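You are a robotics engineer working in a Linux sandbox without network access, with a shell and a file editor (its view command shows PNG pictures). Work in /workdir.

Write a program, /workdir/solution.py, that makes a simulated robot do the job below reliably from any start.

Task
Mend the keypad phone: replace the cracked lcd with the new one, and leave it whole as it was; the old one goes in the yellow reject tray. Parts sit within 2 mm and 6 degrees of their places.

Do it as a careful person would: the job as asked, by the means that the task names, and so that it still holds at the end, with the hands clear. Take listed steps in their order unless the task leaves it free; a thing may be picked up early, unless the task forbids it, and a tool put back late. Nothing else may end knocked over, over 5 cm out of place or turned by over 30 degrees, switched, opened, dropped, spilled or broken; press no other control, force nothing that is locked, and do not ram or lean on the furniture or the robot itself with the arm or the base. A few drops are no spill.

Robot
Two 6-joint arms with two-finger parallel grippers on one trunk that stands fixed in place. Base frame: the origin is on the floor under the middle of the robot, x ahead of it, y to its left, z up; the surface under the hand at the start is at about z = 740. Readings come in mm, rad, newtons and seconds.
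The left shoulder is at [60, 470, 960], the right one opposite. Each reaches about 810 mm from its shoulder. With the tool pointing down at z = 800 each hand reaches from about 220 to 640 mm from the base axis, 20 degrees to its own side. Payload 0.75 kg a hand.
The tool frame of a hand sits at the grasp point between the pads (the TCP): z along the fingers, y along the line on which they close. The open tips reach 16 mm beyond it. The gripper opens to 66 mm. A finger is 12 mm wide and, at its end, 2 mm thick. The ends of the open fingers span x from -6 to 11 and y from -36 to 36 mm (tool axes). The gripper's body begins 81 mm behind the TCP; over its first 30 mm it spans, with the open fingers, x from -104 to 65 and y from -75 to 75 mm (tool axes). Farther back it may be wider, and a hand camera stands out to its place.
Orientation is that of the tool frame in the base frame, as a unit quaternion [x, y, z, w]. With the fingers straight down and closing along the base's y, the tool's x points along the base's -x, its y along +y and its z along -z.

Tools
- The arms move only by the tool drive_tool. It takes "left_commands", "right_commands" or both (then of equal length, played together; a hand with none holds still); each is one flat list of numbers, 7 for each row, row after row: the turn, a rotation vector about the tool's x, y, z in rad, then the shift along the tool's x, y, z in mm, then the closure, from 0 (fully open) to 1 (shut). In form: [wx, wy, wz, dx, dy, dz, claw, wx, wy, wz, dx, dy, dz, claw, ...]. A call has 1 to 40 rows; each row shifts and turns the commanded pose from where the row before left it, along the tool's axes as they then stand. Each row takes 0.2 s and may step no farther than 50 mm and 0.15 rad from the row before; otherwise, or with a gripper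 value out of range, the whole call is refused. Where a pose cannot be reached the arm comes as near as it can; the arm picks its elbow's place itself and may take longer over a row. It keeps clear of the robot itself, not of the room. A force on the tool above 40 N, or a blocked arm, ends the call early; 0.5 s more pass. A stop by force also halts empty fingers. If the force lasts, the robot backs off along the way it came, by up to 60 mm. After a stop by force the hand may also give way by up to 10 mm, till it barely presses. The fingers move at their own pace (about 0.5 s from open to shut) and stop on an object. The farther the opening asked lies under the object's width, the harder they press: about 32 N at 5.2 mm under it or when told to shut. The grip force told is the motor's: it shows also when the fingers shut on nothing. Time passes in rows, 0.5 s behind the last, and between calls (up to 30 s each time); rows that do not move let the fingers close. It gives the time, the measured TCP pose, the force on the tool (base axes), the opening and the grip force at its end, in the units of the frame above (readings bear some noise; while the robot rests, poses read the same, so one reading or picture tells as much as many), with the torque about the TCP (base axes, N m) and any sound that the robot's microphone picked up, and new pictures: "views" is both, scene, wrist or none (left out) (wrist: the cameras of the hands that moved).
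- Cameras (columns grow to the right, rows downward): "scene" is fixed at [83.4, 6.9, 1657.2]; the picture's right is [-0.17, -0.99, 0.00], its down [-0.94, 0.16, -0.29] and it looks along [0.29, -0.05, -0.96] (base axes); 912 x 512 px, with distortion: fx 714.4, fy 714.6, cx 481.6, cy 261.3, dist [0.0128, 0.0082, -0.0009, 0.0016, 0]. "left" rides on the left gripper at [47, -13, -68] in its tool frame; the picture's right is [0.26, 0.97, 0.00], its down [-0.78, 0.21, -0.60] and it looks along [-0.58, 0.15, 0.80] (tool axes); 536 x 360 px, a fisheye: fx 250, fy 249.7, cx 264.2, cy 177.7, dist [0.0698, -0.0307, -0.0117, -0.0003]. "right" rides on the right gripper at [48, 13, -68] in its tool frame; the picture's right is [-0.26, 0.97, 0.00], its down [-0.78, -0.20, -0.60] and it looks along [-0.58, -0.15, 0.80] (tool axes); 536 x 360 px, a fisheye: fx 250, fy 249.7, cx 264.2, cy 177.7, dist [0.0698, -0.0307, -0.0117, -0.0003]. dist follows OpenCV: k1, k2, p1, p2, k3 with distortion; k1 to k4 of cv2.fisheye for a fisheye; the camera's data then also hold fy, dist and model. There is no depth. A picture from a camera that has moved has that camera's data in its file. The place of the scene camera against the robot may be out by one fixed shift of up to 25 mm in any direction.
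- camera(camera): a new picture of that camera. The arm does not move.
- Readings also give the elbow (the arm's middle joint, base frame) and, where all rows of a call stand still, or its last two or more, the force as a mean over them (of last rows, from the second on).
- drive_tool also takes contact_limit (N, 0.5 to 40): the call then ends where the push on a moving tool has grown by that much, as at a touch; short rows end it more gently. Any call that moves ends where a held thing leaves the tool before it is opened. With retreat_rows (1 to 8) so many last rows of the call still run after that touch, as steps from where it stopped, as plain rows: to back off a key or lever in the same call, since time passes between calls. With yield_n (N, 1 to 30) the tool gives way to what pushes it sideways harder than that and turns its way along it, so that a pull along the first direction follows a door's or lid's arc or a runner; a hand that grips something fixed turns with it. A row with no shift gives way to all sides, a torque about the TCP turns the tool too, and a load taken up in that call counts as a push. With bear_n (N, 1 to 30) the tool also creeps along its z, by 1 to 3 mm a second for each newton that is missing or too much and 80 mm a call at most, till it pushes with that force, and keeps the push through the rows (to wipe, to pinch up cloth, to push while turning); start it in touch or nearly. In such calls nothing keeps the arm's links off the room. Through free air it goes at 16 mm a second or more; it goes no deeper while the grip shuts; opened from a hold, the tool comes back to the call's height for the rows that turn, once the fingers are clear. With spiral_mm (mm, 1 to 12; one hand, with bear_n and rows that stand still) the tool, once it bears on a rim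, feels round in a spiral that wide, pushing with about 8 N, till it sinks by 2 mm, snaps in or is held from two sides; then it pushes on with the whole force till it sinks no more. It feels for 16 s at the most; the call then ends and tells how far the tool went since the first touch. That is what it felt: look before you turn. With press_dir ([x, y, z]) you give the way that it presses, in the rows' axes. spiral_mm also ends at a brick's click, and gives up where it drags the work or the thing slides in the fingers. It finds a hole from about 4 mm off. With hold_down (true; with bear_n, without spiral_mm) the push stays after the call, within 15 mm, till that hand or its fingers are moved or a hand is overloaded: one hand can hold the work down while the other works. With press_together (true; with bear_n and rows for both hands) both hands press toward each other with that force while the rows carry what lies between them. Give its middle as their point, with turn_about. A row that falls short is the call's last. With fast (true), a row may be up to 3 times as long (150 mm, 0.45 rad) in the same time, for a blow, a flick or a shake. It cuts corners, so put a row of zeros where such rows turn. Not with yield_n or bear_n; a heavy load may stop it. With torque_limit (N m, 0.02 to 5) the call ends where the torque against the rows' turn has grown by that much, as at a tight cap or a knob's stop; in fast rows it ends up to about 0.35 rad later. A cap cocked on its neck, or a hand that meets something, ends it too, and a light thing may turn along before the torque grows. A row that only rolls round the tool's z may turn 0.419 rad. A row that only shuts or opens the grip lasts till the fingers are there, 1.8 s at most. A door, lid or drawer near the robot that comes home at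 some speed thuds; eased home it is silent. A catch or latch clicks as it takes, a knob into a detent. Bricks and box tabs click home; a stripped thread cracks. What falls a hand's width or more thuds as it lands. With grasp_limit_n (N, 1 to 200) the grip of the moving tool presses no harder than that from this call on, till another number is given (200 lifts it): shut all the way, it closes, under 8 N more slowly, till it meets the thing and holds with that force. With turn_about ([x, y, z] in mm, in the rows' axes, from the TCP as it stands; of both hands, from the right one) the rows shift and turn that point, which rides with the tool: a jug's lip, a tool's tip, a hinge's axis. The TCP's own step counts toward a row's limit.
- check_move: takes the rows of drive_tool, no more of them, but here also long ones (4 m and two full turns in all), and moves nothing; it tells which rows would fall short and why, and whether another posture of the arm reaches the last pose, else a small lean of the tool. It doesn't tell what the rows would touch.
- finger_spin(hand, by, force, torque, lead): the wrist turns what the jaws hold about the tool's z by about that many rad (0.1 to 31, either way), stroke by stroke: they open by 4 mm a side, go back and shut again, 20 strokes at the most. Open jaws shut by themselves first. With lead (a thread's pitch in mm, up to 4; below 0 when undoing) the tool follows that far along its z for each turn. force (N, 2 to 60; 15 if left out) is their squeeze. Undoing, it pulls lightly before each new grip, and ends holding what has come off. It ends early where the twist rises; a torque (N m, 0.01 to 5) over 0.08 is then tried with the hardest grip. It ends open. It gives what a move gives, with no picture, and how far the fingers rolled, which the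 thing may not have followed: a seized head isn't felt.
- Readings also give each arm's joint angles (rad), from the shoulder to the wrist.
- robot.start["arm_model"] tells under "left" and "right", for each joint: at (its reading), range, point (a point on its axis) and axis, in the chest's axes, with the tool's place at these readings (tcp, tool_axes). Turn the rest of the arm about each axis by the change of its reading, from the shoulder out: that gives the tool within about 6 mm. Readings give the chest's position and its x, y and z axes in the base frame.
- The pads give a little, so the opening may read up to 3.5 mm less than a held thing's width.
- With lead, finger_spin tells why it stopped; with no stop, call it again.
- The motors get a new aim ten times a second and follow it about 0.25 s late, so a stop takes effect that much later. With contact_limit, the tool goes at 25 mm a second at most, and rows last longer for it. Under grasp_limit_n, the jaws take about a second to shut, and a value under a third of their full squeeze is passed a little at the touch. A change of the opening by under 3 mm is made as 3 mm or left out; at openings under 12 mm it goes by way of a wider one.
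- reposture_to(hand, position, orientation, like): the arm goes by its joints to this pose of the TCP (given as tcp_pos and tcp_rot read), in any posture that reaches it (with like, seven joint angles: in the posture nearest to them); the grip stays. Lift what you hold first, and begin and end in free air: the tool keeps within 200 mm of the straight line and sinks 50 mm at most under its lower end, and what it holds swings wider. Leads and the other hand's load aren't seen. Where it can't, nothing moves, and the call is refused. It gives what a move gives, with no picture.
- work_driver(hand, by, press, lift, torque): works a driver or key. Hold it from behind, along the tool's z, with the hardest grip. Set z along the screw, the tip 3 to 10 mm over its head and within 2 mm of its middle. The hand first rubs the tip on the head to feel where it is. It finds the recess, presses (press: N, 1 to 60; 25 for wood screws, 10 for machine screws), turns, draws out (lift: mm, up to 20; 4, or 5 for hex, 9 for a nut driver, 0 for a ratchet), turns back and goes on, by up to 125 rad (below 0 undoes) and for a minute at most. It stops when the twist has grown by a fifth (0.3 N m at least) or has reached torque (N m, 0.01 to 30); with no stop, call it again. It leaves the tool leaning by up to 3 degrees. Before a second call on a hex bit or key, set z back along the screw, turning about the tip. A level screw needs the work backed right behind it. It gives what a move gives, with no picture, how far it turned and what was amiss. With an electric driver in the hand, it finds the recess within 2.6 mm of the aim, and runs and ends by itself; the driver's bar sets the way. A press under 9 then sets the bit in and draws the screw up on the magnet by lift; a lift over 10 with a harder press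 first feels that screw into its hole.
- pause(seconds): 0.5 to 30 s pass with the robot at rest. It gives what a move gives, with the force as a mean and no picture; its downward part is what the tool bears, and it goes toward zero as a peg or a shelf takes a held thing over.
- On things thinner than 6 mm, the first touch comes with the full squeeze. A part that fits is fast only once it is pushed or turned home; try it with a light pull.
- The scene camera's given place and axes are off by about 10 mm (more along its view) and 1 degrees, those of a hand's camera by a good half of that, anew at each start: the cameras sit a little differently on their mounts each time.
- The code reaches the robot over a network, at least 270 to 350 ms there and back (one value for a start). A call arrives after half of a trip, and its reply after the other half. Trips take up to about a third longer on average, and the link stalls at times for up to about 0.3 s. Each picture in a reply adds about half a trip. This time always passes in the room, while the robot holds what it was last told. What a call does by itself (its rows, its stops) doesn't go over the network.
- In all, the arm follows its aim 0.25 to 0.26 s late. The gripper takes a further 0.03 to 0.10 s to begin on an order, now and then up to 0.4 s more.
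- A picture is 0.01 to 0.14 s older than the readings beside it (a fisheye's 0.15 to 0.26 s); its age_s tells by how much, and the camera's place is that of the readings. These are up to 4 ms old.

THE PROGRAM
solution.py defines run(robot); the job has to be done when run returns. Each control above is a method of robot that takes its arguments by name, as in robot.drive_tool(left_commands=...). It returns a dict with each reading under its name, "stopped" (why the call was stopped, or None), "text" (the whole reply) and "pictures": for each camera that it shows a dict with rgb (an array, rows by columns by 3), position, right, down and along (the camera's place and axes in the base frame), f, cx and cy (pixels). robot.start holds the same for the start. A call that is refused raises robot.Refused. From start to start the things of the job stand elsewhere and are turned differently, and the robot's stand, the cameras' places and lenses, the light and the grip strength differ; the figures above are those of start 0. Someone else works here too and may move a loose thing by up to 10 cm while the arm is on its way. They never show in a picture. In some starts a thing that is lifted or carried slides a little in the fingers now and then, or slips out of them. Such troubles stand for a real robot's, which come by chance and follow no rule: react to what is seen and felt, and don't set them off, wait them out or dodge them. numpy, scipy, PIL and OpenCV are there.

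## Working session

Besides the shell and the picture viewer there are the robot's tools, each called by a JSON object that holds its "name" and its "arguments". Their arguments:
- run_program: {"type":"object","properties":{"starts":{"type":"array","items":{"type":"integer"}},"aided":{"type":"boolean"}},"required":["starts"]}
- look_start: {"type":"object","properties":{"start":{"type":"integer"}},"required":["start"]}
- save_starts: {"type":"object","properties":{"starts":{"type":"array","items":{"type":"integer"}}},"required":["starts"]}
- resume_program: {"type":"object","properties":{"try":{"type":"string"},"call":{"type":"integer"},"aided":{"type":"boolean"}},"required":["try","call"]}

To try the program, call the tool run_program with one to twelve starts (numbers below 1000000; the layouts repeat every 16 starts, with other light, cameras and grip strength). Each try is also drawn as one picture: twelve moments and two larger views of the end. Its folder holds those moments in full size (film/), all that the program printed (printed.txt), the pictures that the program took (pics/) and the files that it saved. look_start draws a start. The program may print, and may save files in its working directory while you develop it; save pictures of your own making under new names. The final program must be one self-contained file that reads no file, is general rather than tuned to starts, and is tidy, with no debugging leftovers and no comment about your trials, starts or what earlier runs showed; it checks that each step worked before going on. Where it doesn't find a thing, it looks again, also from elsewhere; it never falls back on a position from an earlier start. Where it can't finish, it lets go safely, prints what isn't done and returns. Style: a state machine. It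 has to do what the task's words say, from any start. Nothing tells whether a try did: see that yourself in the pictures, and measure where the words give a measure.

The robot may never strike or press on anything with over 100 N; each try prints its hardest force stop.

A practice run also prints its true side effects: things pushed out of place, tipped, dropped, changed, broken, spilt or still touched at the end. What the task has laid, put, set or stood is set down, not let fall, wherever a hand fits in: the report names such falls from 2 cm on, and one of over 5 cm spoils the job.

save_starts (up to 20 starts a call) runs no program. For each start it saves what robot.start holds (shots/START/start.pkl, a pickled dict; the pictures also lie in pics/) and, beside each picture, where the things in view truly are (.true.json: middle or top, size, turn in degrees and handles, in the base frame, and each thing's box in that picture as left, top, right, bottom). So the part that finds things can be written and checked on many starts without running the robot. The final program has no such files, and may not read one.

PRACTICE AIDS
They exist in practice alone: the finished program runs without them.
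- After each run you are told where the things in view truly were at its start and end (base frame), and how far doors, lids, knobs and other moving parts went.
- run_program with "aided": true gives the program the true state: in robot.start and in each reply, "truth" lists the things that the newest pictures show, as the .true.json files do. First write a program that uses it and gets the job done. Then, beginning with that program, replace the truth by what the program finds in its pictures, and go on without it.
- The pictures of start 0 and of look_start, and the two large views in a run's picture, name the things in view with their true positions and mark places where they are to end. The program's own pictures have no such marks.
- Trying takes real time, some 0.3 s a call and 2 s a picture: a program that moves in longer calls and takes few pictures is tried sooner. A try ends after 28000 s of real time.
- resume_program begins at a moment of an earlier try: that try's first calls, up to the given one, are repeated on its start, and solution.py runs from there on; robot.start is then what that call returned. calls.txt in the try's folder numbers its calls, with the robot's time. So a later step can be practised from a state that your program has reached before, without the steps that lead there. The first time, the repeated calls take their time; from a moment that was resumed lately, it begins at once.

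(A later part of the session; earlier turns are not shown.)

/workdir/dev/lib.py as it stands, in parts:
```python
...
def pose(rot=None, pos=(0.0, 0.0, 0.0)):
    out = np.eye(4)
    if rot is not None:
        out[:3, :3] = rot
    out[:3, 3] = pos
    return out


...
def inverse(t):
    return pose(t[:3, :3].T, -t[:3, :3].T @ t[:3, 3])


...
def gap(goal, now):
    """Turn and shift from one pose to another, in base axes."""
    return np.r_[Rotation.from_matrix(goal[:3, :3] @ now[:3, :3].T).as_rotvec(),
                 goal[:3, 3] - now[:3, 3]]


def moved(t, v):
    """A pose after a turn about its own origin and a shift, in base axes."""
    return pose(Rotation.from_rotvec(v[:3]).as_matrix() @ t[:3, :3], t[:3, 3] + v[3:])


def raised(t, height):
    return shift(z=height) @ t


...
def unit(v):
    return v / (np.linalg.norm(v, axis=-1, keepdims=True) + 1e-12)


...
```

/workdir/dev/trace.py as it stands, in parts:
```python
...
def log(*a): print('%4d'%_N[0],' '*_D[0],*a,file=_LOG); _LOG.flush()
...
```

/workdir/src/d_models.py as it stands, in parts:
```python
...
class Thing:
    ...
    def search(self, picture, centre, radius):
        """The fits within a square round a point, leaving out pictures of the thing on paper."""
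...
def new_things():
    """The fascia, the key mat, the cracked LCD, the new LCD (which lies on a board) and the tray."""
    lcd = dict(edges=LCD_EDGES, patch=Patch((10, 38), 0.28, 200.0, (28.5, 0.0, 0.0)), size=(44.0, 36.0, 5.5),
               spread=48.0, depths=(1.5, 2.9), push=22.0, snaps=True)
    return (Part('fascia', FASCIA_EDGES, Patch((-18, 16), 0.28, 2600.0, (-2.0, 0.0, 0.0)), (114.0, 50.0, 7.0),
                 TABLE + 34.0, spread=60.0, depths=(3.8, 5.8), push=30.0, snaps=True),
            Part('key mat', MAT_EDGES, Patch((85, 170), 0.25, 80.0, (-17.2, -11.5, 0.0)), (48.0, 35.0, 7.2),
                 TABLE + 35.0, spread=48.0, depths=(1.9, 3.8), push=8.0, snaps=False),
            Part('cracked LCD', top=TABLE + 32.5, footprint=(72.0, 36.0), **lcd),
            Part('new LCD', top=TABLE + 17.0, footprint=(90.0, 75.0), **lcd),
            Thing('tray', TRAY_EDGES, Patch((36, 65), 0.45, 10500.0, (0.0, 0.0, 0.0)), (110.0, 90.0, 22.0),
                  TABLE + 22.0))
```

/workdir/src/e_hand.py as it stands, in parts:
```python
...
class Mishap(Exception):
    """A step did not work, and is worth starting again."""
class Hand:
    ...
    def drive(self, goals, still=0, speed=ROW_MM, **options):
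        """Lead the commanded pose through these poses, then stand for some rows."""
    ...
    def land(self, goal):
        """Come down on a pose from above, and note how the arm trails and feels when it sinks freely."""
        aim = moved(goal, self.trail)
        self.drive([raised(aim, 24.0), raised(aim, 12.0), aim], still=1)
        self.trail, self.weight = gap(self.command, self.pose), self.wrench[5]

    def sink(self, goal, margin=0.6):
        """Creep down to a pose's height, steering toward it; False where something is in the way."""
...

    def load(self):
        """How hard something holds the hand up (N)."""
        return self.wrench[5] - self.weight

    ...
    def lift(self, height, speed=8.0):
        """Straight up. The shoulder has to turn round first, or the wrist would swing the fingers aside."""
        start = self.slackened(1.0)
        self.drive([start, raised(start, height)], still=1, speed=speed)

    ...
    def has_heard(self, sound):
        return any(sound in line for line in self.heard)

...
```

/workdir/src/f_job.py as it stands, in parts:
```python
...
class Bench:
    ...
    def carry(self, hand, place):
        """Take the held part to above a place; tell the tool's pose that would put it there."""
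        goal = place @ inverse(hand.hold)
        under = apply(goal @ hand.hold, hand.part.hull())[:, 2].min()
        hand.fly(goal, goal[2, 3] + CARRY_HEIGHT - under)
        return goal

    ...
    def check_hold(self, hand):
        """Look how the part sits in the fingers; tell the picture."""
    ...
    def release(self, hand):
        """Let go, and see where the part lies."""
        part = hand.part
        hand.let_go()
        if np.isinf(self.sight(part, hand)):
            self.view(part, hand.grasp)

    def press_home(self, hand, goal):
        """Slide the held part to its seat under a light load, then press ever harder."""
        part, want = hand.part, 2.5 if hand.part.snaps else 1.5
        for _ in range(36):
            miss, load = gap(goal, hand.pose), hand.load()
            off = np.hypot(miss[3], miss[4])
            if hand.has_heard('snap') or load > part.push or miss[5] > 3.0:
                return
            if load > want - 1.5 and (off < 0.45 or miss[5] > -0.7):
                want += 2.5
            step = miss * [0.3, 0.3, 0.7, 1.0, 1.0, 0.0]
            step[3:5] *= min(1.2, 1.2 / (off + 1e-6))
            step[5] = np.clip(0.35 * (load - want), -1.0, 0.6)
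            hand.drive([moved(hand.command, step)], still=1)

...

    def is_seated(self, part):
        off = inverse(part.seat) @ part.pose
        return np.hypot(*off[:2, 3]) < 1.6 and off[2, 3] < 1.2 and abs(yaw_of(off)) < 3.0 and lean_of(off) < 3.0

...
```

```bash
cd /workdir; cat > /tmp/edit.py <<'EOF'
F='/workdir/src/f_job.py'
s=open(F).read()
def between(a,b,new):
    global s
    i=s.index(a); j=s.index(b,i); s=s[:i]+new+s[j:]
between("    def press_home","    def is_seated",'''    def settle_in(self, hand, goal):
        """Slide the held part to its seat under a light load."""
        for _ in range(12):
            miss, load = gap(goal, hand.pose), hand.load()
            if hand.has_heard('snap') or miss[5] > 1.0 or (load > 2.0 and np.hypot(*miss[3:5]) < 0.5):
                return
            hand.steer(goal, 1.0, 0.0, np.clip(0.35 * (load - 3.5), -1.0, 0.6))

    def press_home(self, hand, goal):
        """Press the held part ever harder; tell whether it snapped in or bore its full push."""
        for _ in range(24):
            if hand.has_heard('snap') or hand.load() > hand.part.push:
                return True
            if hand.pose[2, 3] < goal[2, 3] - 3.0:
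                break
            hand.steer(goal, 0.8, 0.3, -2.0 if hand.part.snaps else -1.0)
        return False

    def put_in(self, hand):
        """Put the held part in its seat and let go."""
        part = hand.part
        hand.land(raised(self.carry(hand, part.seat), 14.0))
        for _ in range(3):
            self.check_hold(hand)
            goal = part.seat @ inverse(hand.hold)
            hand.heard.clear()
            hand.land(raised(goal, 12.0))
            hand.sink(raised(goal, 3.0))
            self.settle_in(hand, goal)
            pressed = self.press_home(hand, goal)
            self.check_hold(hand)
            part.pose = hand.pose @ hand.hold
            if hand.has_heard('snap') or (pressed and self.is_seated(part, 0.7 if part.snaps else 1.2)):
                self.release(hand)
                return
            hand.lift(16.0)
        raise Mishap('the %s does not go into its seat' % part.name)

''')
s=s.replace("def is_seated(self, part):","def is_seated(self, part, proud=1.5):").replace("np.hypot(*off[:2, 3]) < 1.6 and off[2, 3] < 1.2","np.hypot(*off[:2, 3]) < 1.8 and off[2, 3] < proud")
open(F,'w').write(s)
F='/workdir/src/e_hand.py'
s=open(F).read()
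between("    def load(self)","    def load(self)",'''    def steer(self, goal, gain, slack, rise):
        """One small step: up or down by so much, and sideways toward a pose that is more than the slack away."""
        miss = gap(goal, self.pose)
        off = np.hypot(*miss[3:5])
        sideways = unit(miss[3:5]) * np.clip(gain * (off - slack), 0.0, 1.2)
        self.drive([moved(self.command, np.r_[miss[:3] * (0.3, 0.3, 0.7), sideways, rise])], still=1)

''')
open(F,'w').write(s)
EOF
python3 /tmp/edit.py; sed -i 's/push=22.0/push=24.0/; s/push=30.0/push=34.0/; s/push=8.0/push=7.0/' src/d_models.py
sed -i "s/^_wrap(Bench,'press_home'.*/for _n in('settle_in','press_home'): _wrap(Bench,_n,before=lambda b,h,g,n=_n:(_LAST.update(press=(h,g)),log(n)),after=lambda b,r,h,g:_LAST.pop('press'))/" dev/trace.py; ./mk.sh
cat > dev/sum.sh <<'EOF'
#!/bin/bash
# sum.sh runprefix : one compact block a run
for d in /workdir/runs/$1*; do echo "== $(basename $d) $(tail -1 $d/log.txt | sed 's/  */ /g')"
python3 - $d <<'PY'
import sys,re
L=open(sys.argv[1]+'/log.txt').read().split('\n'); out=[]; last=None
for i,l in enumerate(L):
    t=l.split()
    if len(t)<2: continue
    if t[1]=='PICK': out.append(f"{t[0]}:{t[2][:3]}.{re.search(r'(l|r)(eft|ight) tilt',l).group(1)}{re.search(r'tilt (-?\d+)',l).group(1)}")
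    if t[1]=='MISHAP': out.append('\n   MISHAP@'+t[0]+' '+' '.join(t[2:])[:70]+'\n  ')
    if t[1]=='settle_in': n0=int(t[0])
    if t[1]=='press_home': n1=int(t[0])
    if t[1]=='HOLD' and L[i-1].split()[1] in('.','press_home'):
        p=L[i-1] if L[i-1].split()[1]=='.' else L[i-2]; m=re.search(r'load (\S+)',p); s=re.search(r'seat (\[.*?\])',l)
        out.append(f"<{n1-n0}+{int(t[0])-n1-1} {m and m.group(1)}N{' snap' if any('snap' in x for x in L[i-3:i]) else ''} {s and s.group(1)}>")
    if t[1]=='!!' and not re.search("snap|pop'|left the tool",l): out.append('!!'+t[0]+' '+' '.join(t[2:])[:50])
print('  ',' '.join(out))
PY
done
EOF
chmod +x dev/sum.sh; python3 --version
```

```text
Python 3.13.15
```

{"name": "run_program", "arguments": {"starts": [1,2,4,5,6,7,8,9], "aided": true}}

```text
start 1: the program ran to its end; ended at 591 s after 342 calls; force stops 0; side effects: none; picture: runs/032_start1/film.png
truly, at the start (base frame, mm): key mat middle [376.0, 53.0, 772.0], turned -90.0 degrees; keypad phone body middle [376.0, 80.0, 764.0], turned -90.0 degrees; new lcd middle [278.0, 168.0, 754.0], turned -66.0 degrees; fascia middle [376.0, 80.0, 770.0], turned -90.0 degrees; cracked lcd middle [376.0, 100.0, 770.0], turned -90.0 degrees; yellow reject tray top [351.0, -85.0, 744.0], turned -116.0 degrees; spares board middle [275.0, 174.0, 746.0], turned -66.0 degrees; reject tray middle [351.0, -85.0, 751.0], turned -116.0 degrees; keypad leaflet middle [614.0, 11.0, 873.0], turned -84.0 degrees
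truly, at the end (base frame, mm): key mat middle [376.0, 53.0, 772.0], turned -90.0 degrees; keypad phone body middle [376.0, 80.0, 764.0], turned -90.0 degrees; new lcd middle [376.0, 100.0, 770.0], turned -90.0 degrees; fascia middle [376.0, 80.0, 770.0], turned -90.0 degrees; cracked lcd middle [350.0, -83.0, 746.0], turned -131.0 degrees; yellow reject tray top [351.0, -85.0, 744.0], turned -116.0 degrees; black test lead middle [268.0, -470.0, 742.0]; black test plug middle [395.0, -420.0, 745.0], turned -90.0 degrees; black test plug middle [395.0, -520.0, 745.0], turned -90.0 degrees; supply switch middle [536.0, -503.0, 817.0], slid to 0.0 (shut 0.0, open 14.0); spares board middle [275.0, 174.0, 746.0], turned -66.0 degrees
truly, parts that move: supply switch slides from 0 (shut) to 14 (open) mm: 0 at the start, 0 to 0 on the way, 0 at the end
While trying to put the cracked LCD in the tray: the tray is not where it was.
While trying to fit the fascia: the fascia has moved.
While trying to fit the fascia: the fascia is not where it was.
The phone is mended.

start 2: the program crashed; ended at 534 s after 261 calls; force stops 5, the hardest at 57 N; side effects: none; picture: runs/032_start2/film.png
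truly, at the start (base frame, mm): key mat middle [376.0, -47.0, 772.0], turned -90.0 degrees; keypad phone body middle [376.0, -20.0, 764.0], turned -90.0 degrees; new lcd middle [397.0, 142.0, 754.0], turned -53.0 degrees; fascia middle [376.0, -20.0, 770.0], turned -90.0 degrees; cracked lcd middle [376.0, 0.0, 770.0], turned -90.0 degrees; yellow reject tray top [320.0, -284.0, 744.0], turned -88.0 degrees; spares board middle [393.0, 147.0, 746.0], turned -53.0 degrees; reject tray middle [320.0, -284.0, 751.0], turned -88.0 degrees; keypad leaflet middle [594.0, -58.0, 873.0], turned -94.0 degrees
truly, at the end (base frame, mm): key mat middle [302.0, -177.0, 744.0], turned -88.0 degrees; keypad phone body middle [376.0, -20.0, 764.0], turned -90.0 degrees; new lcd middle [397.0, 142.0, 754.0], turned -53.0 degrees; fascia middle [288.0, 1.0, 743.0], turned -89.0 degrees; cracked lcd middle [330.0, -60.0, 742.0], turned -98.0 degrees; yellow reject tray top [320.0, -284.0, 744.0], turned -88.0 degrees; black test lead middle [268.0, -570.0, 742.0]; reject tray middle [320.0, -284.0, 751.0], turned -88.0 degrees; black test plug middle [395.0, -520.0, 745.0], turned -90.0 degrees; supply switch middle [536.0, -603.0, 817.0], slid to 0.0 (shut 0.0, open 14.0); spares board middle [393.0, 147.0, 746.0], turned -53.0 degrees
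truly, parts that move: supply switch slides from 0 (shut) to 14 (open) mm: 0 at the start, 0 to 0 on the way, 0 at the end
While trying to take the fascia off: the fascia slipped out of the fingers.
While trying to put the cracked LCD in the tray: the cracked LCD slipped out of the fingers.
While trying to put the cracked LCD in the tray: the cracked LCD is not where it was.
While trying to put the cracked LCD in the tray: the right arm was stopped on its way.
While trying to put the cracked LCD in the tray: the right arm was stopped on its way.
While trying to put the cracked LCD in the tray: the right arm was stopped on its way.
While trying to put the cracked LCD in the tray: the right arm was stopped on its way.
While trying to put the cracked LCD in the tray: the right arm was stopped on its way.
Traceback (most recent call last):
  File "solution.py", line 1329, in run
    try: _run(robot)
         ~~~~^^^^^^^
  File "solution.py", line 1226, in run
    job.withdraw()
    ~~~~~~~~~~~~^^
  File "solution.py", line 1263, in f
    try: r=f0(self,*a,**k)
           ~~^^^^^^^^^^^^^
  File "solution.py", line 1208, in withdraw
    self.rest(hand)
    ~~~~~~~~~^^^^^^
  File "solution.py", line 813, in rest
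    self.aside(hand, 230.0, 430.0, 1030.0)
    ~~~~~~~~~~^^^^^^^^^^^^^^^^^^^^^^^^^^^^
  File "solution.py", line 810, in aside
    hand.fly(goal, CARRY_HEIGHT + 40.0)
    ~~~~~~~~^^^^^^^^^^^^^^^^^^^^^^^^^^^
  File "solution.py", line 1263, in f
    try: r=f0(self,*a,**k)
           ~~^^^^^^^^^^^^^
  File "solution.py", line 659, in fly
    self.travel(*way)
    ~~~~~~~~~~~^^^^^^
  File "solution.py", line 646, in travel
    self.drive([moved(goal, self.trail) for goal in goals], still=1)
    ~~~~~~~~~~^^^^^^^^^^^^^^^^^^^^^^^^^^^^^^^^^^^^^^^^^^^^^^^^^^^^^^
  File "solution.py", line 1263, in f
    try: r=f0(self,*a,**k)
           ~~^^^^^^^^^^^^^
  File "solution.py", line 629, in drive
    raise Mishap('the %s arm was stopped on its way' % self.side)
<run_path>.Mishap: the right arm was stopped on its way

start 4: the program ran to its end; ended at 1186 s after 744 calls; force stops 0; side effects: kp new is still touched; picture: runs/032_start4/film.png
truly, at the start (base frame, mm): key mat middle [426.0, -46.0, 772.0], turned -90.0 degrees; keypad phone body middle [426.0, -20.0, 764.0], turned -90.0 degrees; new lcd middle [352.0, 119.0, 754.0], turned -58.0 degrees; fascia middle [426.0, -20.0, 770.0], turned -90.0 degrees; cracked lcd middle [426.0, 0.0, 770.0], turned -90.0 degrees; yellow reject tray top [425.0, -213.0, 744.0], turned -59.0 degrees; reject tray middle [425.0, -213.0, 751.0], turned -59.0 degrees; spares board middle [348.0, 125.0, 746.0], turned -58.0 degrees; keypad leaflet middle [707.0, -92.0, 873.0], turned -75.0 degrees; black test plug middle [445.0, -520.0, 745.0], turned -90.0 degrees
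truly, at the end (base frame, mm): key mat middle [335.0, -259.0, 744.0], turned -88.0 degrees; keypad phone body middle [426.0, -20.0, 764.0], turned -90.0 degrees; new lcd middle [234.0, 420.0, 1015.0], turned 2.0 degrees; fascia middle [308.0, -149.0, 743.0], turned -88.0 degrees; cracked lcd middle [420.0, -204.0, 746.0], turned -148.0 degrees; yellow reject tray top [427.0, -212.0, 744.0], turned -58.0 degrees; black test lead middle [318.0, -570.0, 742.0]; black test plug middle [445.0, -520.0, 745.0], turned -90.0 degrees; black test plug middle [445.0, -620.0, 745.0], turned -90.0 degrees; reject tray middle [427.0, -212.0, 751.0], turned -58.0 degrees; spares board middle [348.0, 125.0, 746.0], turned -58.0 degrees; supply switch middle [586.0, -603.0, 817.0], slid to 0.0 (shut 0.0, open 14.0)
truly, parts that move: supply switch slides from 0 (shut) to 14 (open) mm: 0 at the start, 0 to 0 on the way, 0 at the end
While trying to fit the new LCD: the new LCD does not go into its seat.
While trying to fit the new LCD: the new LCD does not go into its seat.
While trying to fit the new LCD: the new LCD does not go into its seat.
While trying to fit the new LCD: the new LCD does not go into its seat.
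While trying to fit the new LCD: the new LCD does not go into its seat.
While trying to fit the new LCD: the new LCD does not go into its seat.
While trying to fit the new LCD: the new LCD does not go into its seat.
Not done: fit the new LCD; fit the key mat; fit the fascia.

start 5: the program ran to its end; ended at 1064 s after 557 calls; force stops 0; side effects: none; picture: runs/032_start5/film.png
truly, at the start (base frame, mm): key mat middle [426.0, 53.0, 772.0], turned -90.0 degrees; keypad phone body middle [426.0, 80.0, 764.0], turned -90.0 degrees; new lcd middle [359.0, 332.0, 754.0], turned -56.0 degrees; fascia middle [426.0, 80.0, 770.0], turned -90.0 degrees; cracked lcd middle [426.0, 100.0, 770.0], turned -90.0 degrees; yellow reject tray top [543.0, -161.0, 744.0], turned -100.0 degrees; spares board middle [356.0, 338.0, 746.0], turned -56.0 degrees; reject tray middle [543.0, -161.0, 751.0], turned -100.0 degrees; keypad leaflet middle [746.0, 24.0, 873.0], turned -96.0 degrees
truly, at the end (base frame, mm): key mat middle [426.0, 53.0, 772.0], turned -90.0 degrees; keypad phone body middle [426.0, 80.0, 764.0], turned -90.0 degrees; new lcd middle [426.0, 100.0, 770.0], turned -90.0 degrees; fascia middle [396.0, 78.0, 761.0], turned -87.0 degrees; cracked lcd middle [546.0, -160.0, 746.0], turned -145.0 degrees; yellow reject tray top [543.0, -161.0, 744.0], turned -100.0 degrees; black test lead middle [318.0, -470.0, 742.0]; spares board middle [356.0, 338.0, 746.0], turned -56.0 degrees; black test plug middle [445.0, -420.0, 745.0], turned -90.0 degrees; black test plug middle [445.0, -520.0, 745.0], turned -90.0 degrees; supply switch middle [586.0, -503.0, 817.0], slid to 0.0 (shut 0.0, open 14.0)
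truly, parts that move: supply switch slides from 0 (shut) to 14 (open) mm: 0 at the start, 0 to 0 on the way, 0 at the end
While trying to put the cracked LCD in the tray: the cracked LCD slipped out of the fingers.
While trying to put the cracked LCD in the tray: the cracked LCD is not where it was.
While trying to put the cracked LCD in the tray: the cracked LCD slipped out of the fingers.
While trying to put the cracked LCD in the tray: the cracked LCD is not where it was.
While trying to fit the fascia: the fascia has moved.
While trying to fit the fascia: the fascia is not where it was.
While trying to fit the fascia: the fascia slipped out of the fingers.
While trying to fit the fascia: the fascia has moved.
While trying to fit the fascia: the fascia has moved.
While trying to fit the fascia: the fascia has moved.
While trying to fit the fascia: the fascia has moved.
Not done: fit the fascia.

start 6: the program ran to its end; ended at 479 s after 291 calls; force stops 0; side effects: none; picture: runs/032_start6/film.png
truly, at the start (base frame, mm): key mat middle [376.0, 3.0, 772.0], turned -90.0 degrees; keypad phone body middle [376.0, 30.0, 764.0], turned -90.0 degrees; new lcd middle [333.0, 262.0, 754.0], turned -126.0 degrees; fascia middle [376.0, 30.0, 770.0], turned -90.0 degrees; cracked lcd middle [376.0, 50.0, 770.0], turned -90.0 degrees; yellow reject tray top [346.0, -138.0, 744.0], turned -99.0 degrees; reject tray middle [346.0, -138.0, 751.0], turned -99.0 degrees; spares board middle [337.0, 267.0, 746.0], turned -126.0 degrees; keypad leaflet middle [593.0, 45.0, 873.0], turned -97.0 degrees
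truly, at the end (base frame, mm): key mat middle [376.0, 3.0, 772.0], turned -90.0 degrees; keypad phone body middle [376.0, 30.0, 764.0], turned -90.0 degrees; new lcd middle [376.0, 50.0, 771.0], turned -90.0 degrees; fascia middle [376.0, 30.0, 771.0], turned -90.0 degrees; cracked lcd middle [351.0, -146.0, 746.0], turned -145.0 degrees; yellow reject tray top [346.0, -138.0, 744.0], turned -99.0 degrees; black test lead middle [268.0, -520.0, 742.0]; black test plug middle [395.0, -470.0, 745.0], turned -90.0 degrees; spares board middle [337.0, 267.0, 746.0], turned -126.0 degrees; black test plug middle [395.0, -570.0, 745.0], turned -90.0 degrees; supply switch middle [536.0, -553.0, 817.0], slid to 0.0 (shut 0.0, open 14.0); reject tray middle [346.0, -138.0, 751.0], turned -99.0 degrees
truly, parts that move: supply switch slides from 0 (shut) to 14 (open) mm: 0 at the start, 0 to 0 on the way, 0 at the end
The phone is mended.

start 7: the program ran to its end; ended at 522 s after 288 calls; force stops 0; side effects: none; picture: runs/032_start7/film.png
truly, at the start (base frame, mm): key mat middle [426.0, 4.0, 772.0], turned -90.0 degrees; keypad phone body middle [426.0, 30.0, 764.0], turned -90.0 degrees; new lcd middle [345.0, 238.0, 754.0], turned -110.0 degrees; fascia middle [426.0, 30.0, 770.0], turned -90.0 degrees; cracked lcd middle [426.0, 50.0, 770.0], turned -90.0 degrees; yellow reject tray top [383.0, -204.0, 744.0], turned -94.0 degrees; spares board middle [347.0, 245.0, 746.0], turned -110.0 degrees; reject tray middle [383.0, -204.0, 751.0], turned -94.0 degrees; keypad leaflet middle [657.0, 33.0, 873.0], turned -78.0 degrees
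truly, at the end (base frame, mm): key mat middle [426.0, 3.0, 772.0], turned -90.0 degrees; keypad phone body middle [426.0, 30.0, 764.0], turned -90.0 degrees; new lcd middle [426.0, 50.0, 770.0], turned -90.0 degrees; fascia middle [426.0, 30.0, 770.0], turned -90.0 degrees; cracked lcd middle [390.0, -214.0, 746.0], turned -139.0 degrees; yellow reject tray top [384.0, -205.0, 744.0], turned -94.0 degrees; black test lead middle [318.0, -520.0, 742.0]; spares board middle [347.0, 245.0, 746.0], turned -110.0 degrees; black test plug middle [445.0, -470.0, 745.0], turned -90.0 degrees; black test plug middle [445.0, -570.0, 745.0], turned -90.0 degrees; reject tray middle [384.0, -205.0, 751.0], turned -94.0 degrees; supply switch middle [586.0, -553.0, 817.0], slid to 0.0 (shut 0.0, open 14.0)
truly, parts that move: supply switch slides from 0 (shut) to 14 (open) mm: 0 at the start, 0 to 0 on the way, 0 at the end
The phone is mended.

start 8: the program ran to its end; ended at 215 s after 104 calls; force stops 0; side effects: none; picture: runs/032_start8/film.png
truly, at the start (base frame, mm): key mat middle [376.0, 4.0, 772.0], turned -90.0 degrees; keypad phone body middle [376.0, 30.0, 764.0], turned -90.0 degrees; new lcd middle [320.0, 155.0, 754.0], turned -97.0 degrees; fascia middle [376.0, 30.0, 770.0], turned -90.0 degrees; cracked lcd middle [376.0, 50.0, 770.0], turned -90.0 degrees; yellow reject tray top [345.0, -155.0, 744.0], turned -71.0 degrees; spares board middle [321.0, 162.0, 746.0], turned -97.0 degrees; reject tray middle [345.0, -155.0, 751.0], turned -71.0 degrees; keypad leaflet middle [604.0, 71.0, 873.0], turned -81.0 degrees
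truly, at the end (base frame, mm): key mat middle [376.0, 4.0, 772.0], turned -90.0 degrees; keypad phone body middle [376.0, 30.0, 764.0], turned -90.0 degrees; new lcd middle [320.0, 155.0, 754.0], turned -97.0 degrees; fascia middle [288.0, 33.0, 743.0], turned -90.0 degrees; cracked lcd middle [376.0, 50.0, 770.0], turned -90.0 degrees; yellow reject tray top [345.0, -155.0, 744.0], turned -71.0 degrees; black test lead middle [268.0, -520.0, 742.0]; black test plug middle [395.0, -470.0, 745.0], turned -90.0 degrees; black test plug middle [395.0, -570.0, 745.0], turned -90.0 degrees; supply switch middle [536.0, -553.0, 817.0], slid to 0.0 (shut 0.0, open 14.0); spares board middle [321.0, 162.0, 746.0], turned -97.0 degrees; reject tray middle [345.0, -155.0, 751.0], turned -71.0 degrees
truly, parts that move: supply switch slides from 0 (shut) to 14 (open) mm: 0 at the start, 0 to 0 on the way, 0 at the end
While trying to take the key mat off: the key mat is not where it was.
Cannot take the key mat off: there is no room within reach for the key mat.
Not done: take the key mat off; see where the LCD sits; put the cracked LCD in the tray; fit the new LCD; fit the key mat; fit the fascia.

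start 9: the program ran to its end; ended at 916 s after 356 calls; force stops 0; side effects: none; picture: runs/032_start9/film.png
truly, at the start (base frame, mm): key mat middle [376.0, 53.0, 772.0], turned -90.0 degrees; keypad phone body middle [376.0, 80.0, 764.0], turned -90.0 degrees; new lcd middle [323.0, 258.0, 754.0], turned -74.0 degrees; fascia middle [376.0, 80.0, 770.0], turned -90.0 degrees; cracked lcd middle [376.0, 100.0, 770.0], turned -90.0 degrees; yellow reject tray top [342.0, -118.0, 744.0], turned -74.0 degrees; reject tray middle [342.0, -118.0, 751.0], turned -74.0 degrees; spares board middle [321.0, 265.0, 746.0], turned -74.0 degrees; keypad leaflet middle [676.0, -8.0, 873.0], turned -96.0 degrees; black test plug middle [395.0, -420.0, 745.0], turned -90.0 degrees
truly, at the end (base frame, mm): key mat middle [296.0, 21.0, 744.0], turned -90.0 degrees; keypad phone body middle [376.0, 80.0, 764.0], turned -90.0 degrees; new lcd middle [323.0, 258.0, 754.0], turned -74.0 degrees; fascia middle [288.0, 133.0, 743.0], turned -90.0 degrees; cracked lcd middle [376.0, 100.0, 770.0], turned -90.0 degrees; yellow reject tray top [342.0, -118.0, 744.0], turned -74.0 degrees; black test lead middle [268.0, -470.0, 742.0]; black test plug middle [395.0, -420.0, 745.0], turned -90.0 degrees; black test plug middle [395.0, -520.0, 745.0], turned -90.0 degrees; spares board middle [321.0, 265.0, 746.0], turned -74.0 degrees; supply switch middle [536.0, -503.0, 817.0], slid to 0.0 (shut 0.0, open 14.0); reject tray middle [342.0, -118.0, 751.0], turned -74.0 degrees
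truly, parts that move: supply switch slides from 0 (shut) to 14 (open) mm: 0 at the start, 0 to 0 on the way, 0 at the end
While trying to put the cracked LCD in the tray: the cracked LCD is not where it was.
While trying to put the cracked LCD in the tray: the cracked LCD was not found.
While trying to put the cracked LCD in the tray: the cracked LCD was not found.
While trying to put the cracked LCD in the tray: the cracked LCD was not found.
While trying to put the cracked LCD in the tray: the cracked LCD was not found.
While trying to put the cracked LCD in the tray: the cracked LCD was not found.
While trying to put the cracked LCD in the tray: the cracked LCD was not found.
Not done: put the cracked LCD in the tray; fit the new LCD; fit the key mat; fit the fascia.
```

```bash
cd /workdir; dev/sum.sh 032 | grep -v "^ *$" | cut -c1-420 | awk '!s[$0]++' | head -90
```

```text
== 032_start1  342 end wall 365
   29:fas.l0 61:key.l0 113:cra.l-12 
   MISHAP@128 the tray is not where it was
   148:cra.r0 187:new.l0 <4+3 13.9N snap [0.2 0.3 -0.5]> 226:key.l0 <12+6 7.2N [0.6 0.5 0.0]> 272:fas.l0 
   MISHAP@275 the fascia has moved
   MISHAP@289 the fascia is not where it was
   297:fas.l0 <3+7 20.4N snap [0.1 -0.1 -0.6]>
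== 032_start2  261 end wall 326
   37:fas.r0 
   MISHAP@50 the fascia slipped out of the fingers
   58:fas.r0 89:key.r0 143:cra.r0 
   MISHAP@164 the cracked LCD slipped out of the fingers
   MISHAP@181 the cracked LCD is not where it was
   204:cra.r0 !!208 stopped in row 4 (right hand): the force on the to 
   MISHAP@208 the right arm was stopped on its way
   !!209 ['stops so far: 1, the hardest at 55 N'] !!210 ['stops so far: 1, the hardest at 55 N'] !!211 ['stops so far: 1, the hardest at 55 N'] !!212 ['stops so far: 1, the hardest at 55 N'] !!213 ['stops so far: 1, the hardest at 55 N'] !!214 ['stops so far: 1, the hardest at 55 N'] !!215 ['stops so far: 1, the hardest at 55 N'] !!216 ['stops so far: 1, the hardest at 55 N'] !!217 ['stops so far: 1, the hardest at 5
   MISHAP@221 the right arm was stopped on its way
   !!222 ['stops so far: 2, the hardest at 57 N'] !!223 ['stops so far: 2, the hardest at 57 N'] !!224 ['stops so far: 2, the hardest at 57 N'] !!225 ['stops so far: 2, the hardest at 57 N'] !!226 ['stops so far: 2, the hardest at 57 N'] !!227 ['stops so far: 2, the hardest at 57 N'] !!228 ['stops so far: 2, the hardest at 57 N'] !!229 ['stops so far: 2, the hardest at 57 N'] !!230 ['stops so far: 2, the hardest at 5
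   MISHAP@234 the right arm was stopped on its way
   !!235 ['stops so far: 3, the hardest at 57 N'] !!236 ['stops so far: 3, the hardest at 57 N'] !!237 ['stops so far: 3, the hardest at 57 N'] !!238 ['stops so far: 3, the hardest at 57 N'] !!239 ['stops so far: 3, the hardest at 57 N'] !!240 ['stops so far: 3, the hardest at 57 N'] !!241 ['stops so far: 3, the hardest at 57 N'] !!242 ['stops so far: 3, the hardest at 57 N'] !!243 ['stops so far: 3, the hardest at 5
   MISHAP@247 the right arm was stopped on its way
   !!248 ['stops so far: 4, the hardest at 57 N'] !!249 ['stops so far: 4, the hardest at 57 N'] !!250 ['stops so far: 4, the hardest at 57 N'] !!251 ['stops so far: 4, the hardest at 57 N'] !!252 ['stops so far: 4, the hardest at 57 N'] !!253 ['stops so far: 4, the hardest at 57 N'] !!254 ['stops so far: 4, the hardest at 57 N'] !!255 ['stops so far: 4, the hardest at 57 N'] !!256 ['stops so far: 4, the hardest at 5
   MISHAP@260 the right arm was stopped on its way
   !!261 ['stops so far: 5, the hardest at 57 N'] 
   MISHAP@261 the right arm was stopped on its way
== 032_start4  744 end wall 654
   27:fas.r-4 58:key.r0 116:cra.r-16 153:new.l-12 <6+2 6.7N [-0.5 -0.1 -2.9]> <5+3 4.7N [2.1 1.0 -4.2]> <2+1 0.0N [-0.2 -0.5 -3.4]> 
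   MISHAP@212 the new LCD does not go into its seat
   238:new.l-12 <4+5 6.5N [-0.1 0.3 -3.7]> <5+2 3.4N [-1.0 -0.5 -3.3]> <5+2 4.1N [0.3 -0.2 -3.2]> 
   MISHAP@299 the new LCD does not go into its seat
   323:new.l-12 <5+3 7.4N [0.3 0.1 -3.1]> <2+1 -0.7N [-1.0 -1.3 -2.9]> <3+3 2.6N [0.8 1.1 -3.1]> 
   MISHAP@380 the new LCD does not go into its seat
   401:new.l-12 <6+4 6.7N [1.0 0.6 -3.1]> <2+0 0.3N [-1.8 -1.5 -3.1]> <5+0 0.2N [0.3 -0.2 -3.1]> 
   MISHAP@470 the new LCD does not go into its seat
   493:new.l-12 <6+4 6.1N [-0.1 0.6 -3.0]> <5+1 4.2N [0.0 -0.6 -3.1]> <3+2 3.4N [-0.9 -0.9 -3.2]> 
   MISHAP@551 the new LCD does not go into its seat
   574:new.l-12 <4+4 4.7N [0.3 0.8 -3.0]> <3+1 4.6N [-1.6 0.5 -3.3]> <1+3 0.5N [0.5 1.8 -2.9]> 
   MISHAP@641 the new LCD does not go into its seat
   667:new.l-12 <6+4 8.6N [0.8 1.2 -3.2]> <3+2 5.5N [1.1 1.3 -4.3]> <3+3 4.1N [1.4 1.4 -3.7]> 
   MISHAP@743 the new LCD does not go into its seat
== 032_start5  557 end wall 612
   35:fas.l0 82:key.l0 146:cra.l0 192:cra.r-4 
   MISHAP@213 the cracked LCD slipped out of the fingers
   MISHAP@231 the cracked LCD is not where it was
   266:cra.r-4 
   MISHAP@280 the cracked LCD slipped out of the fingers
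   MISHAP@298 the cracked LCD is not where it was
   335:cra.r-4 368:new.l0 <10+5 9.4N snap [0.1 0.6 -0.5]> 427:key.l0 <11+7 7.6N [0.1 0.3 -0.2]> 477:fas.l0 
   MISHAP@480 the fascia has moved
   MISHAP@494 the fascia is not where it was
   502:fas.l0 
   MISHAP@518 the fascia slipped out of the fingers
   529:fas.l0 
   MISHAP@532 the fascia has moved
   537:fas.l0 
   MISHAP@540 the fascia has moved
   545:fas.l0 
   MISHAP@548 the fascia has moved
   553:fas.l0 
   MISHAP@556 the fascia has moved
== 032_start6  291 end wall 306
   35:fas.l0 71:key.l0 130:cra.r-16 164:new.l0 <4+10 25.2N [0.7 1.0 0.4]> 208:key.l0 <6+10 8.2N [0.5 0.4 -0.2]> 252:fas.l0 <3+9 21.6N snap [0.6 0.7 0.3]>
== 032_start7  288 end wall 312
   39:fas.l0 72:key.r-8 135:cra.r-24 166:new.l0 <3+6 13.9N snap [0.2 0.3 -0.3]> 209:key.r-8 <4+2 9.4N [-0.1 0.7 -0.1]> 246:fas.l0 <4+11 22.5N snap [-0.1 0.4 0.1]>
== 032_start8  104 end wall 157
   35:fas.l0 
   MISHAP@94 the key mat is not where it was
== 032_start9  356 end wall 532
   26:fas.l0 59:key.l0 
   MISHAP@133 the cracked LCD is not where it was
   MISHAP@170 the cracked LCD was not found 0.33/44x 0.72/97 0.18/24x 0.76/102 0.45/
   MISHAP@207 the cracked LCD was not found 0.28/43x 0.72/97 0.28/38x 0.75/101 0.46/
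   MISHAP@244 the cracked LCD was not found 0.33/45x 0.71/96 0.19/30x 0.79/106 0.44/
   MISHAP@281 the cracked LCD was not found 0.29/44x 0.71/96 0.29/39x 0.76/102 0.45/
   MISHAP@318 the cracked LCD was not found 0.30/41x 0.71/96 0.31/42x 0.79/106 0.39/
   MISHAP@355 the cracked LCD was not found 0.30/40x 0.72/97 0.31/42x 0.80/108 0.43/
```

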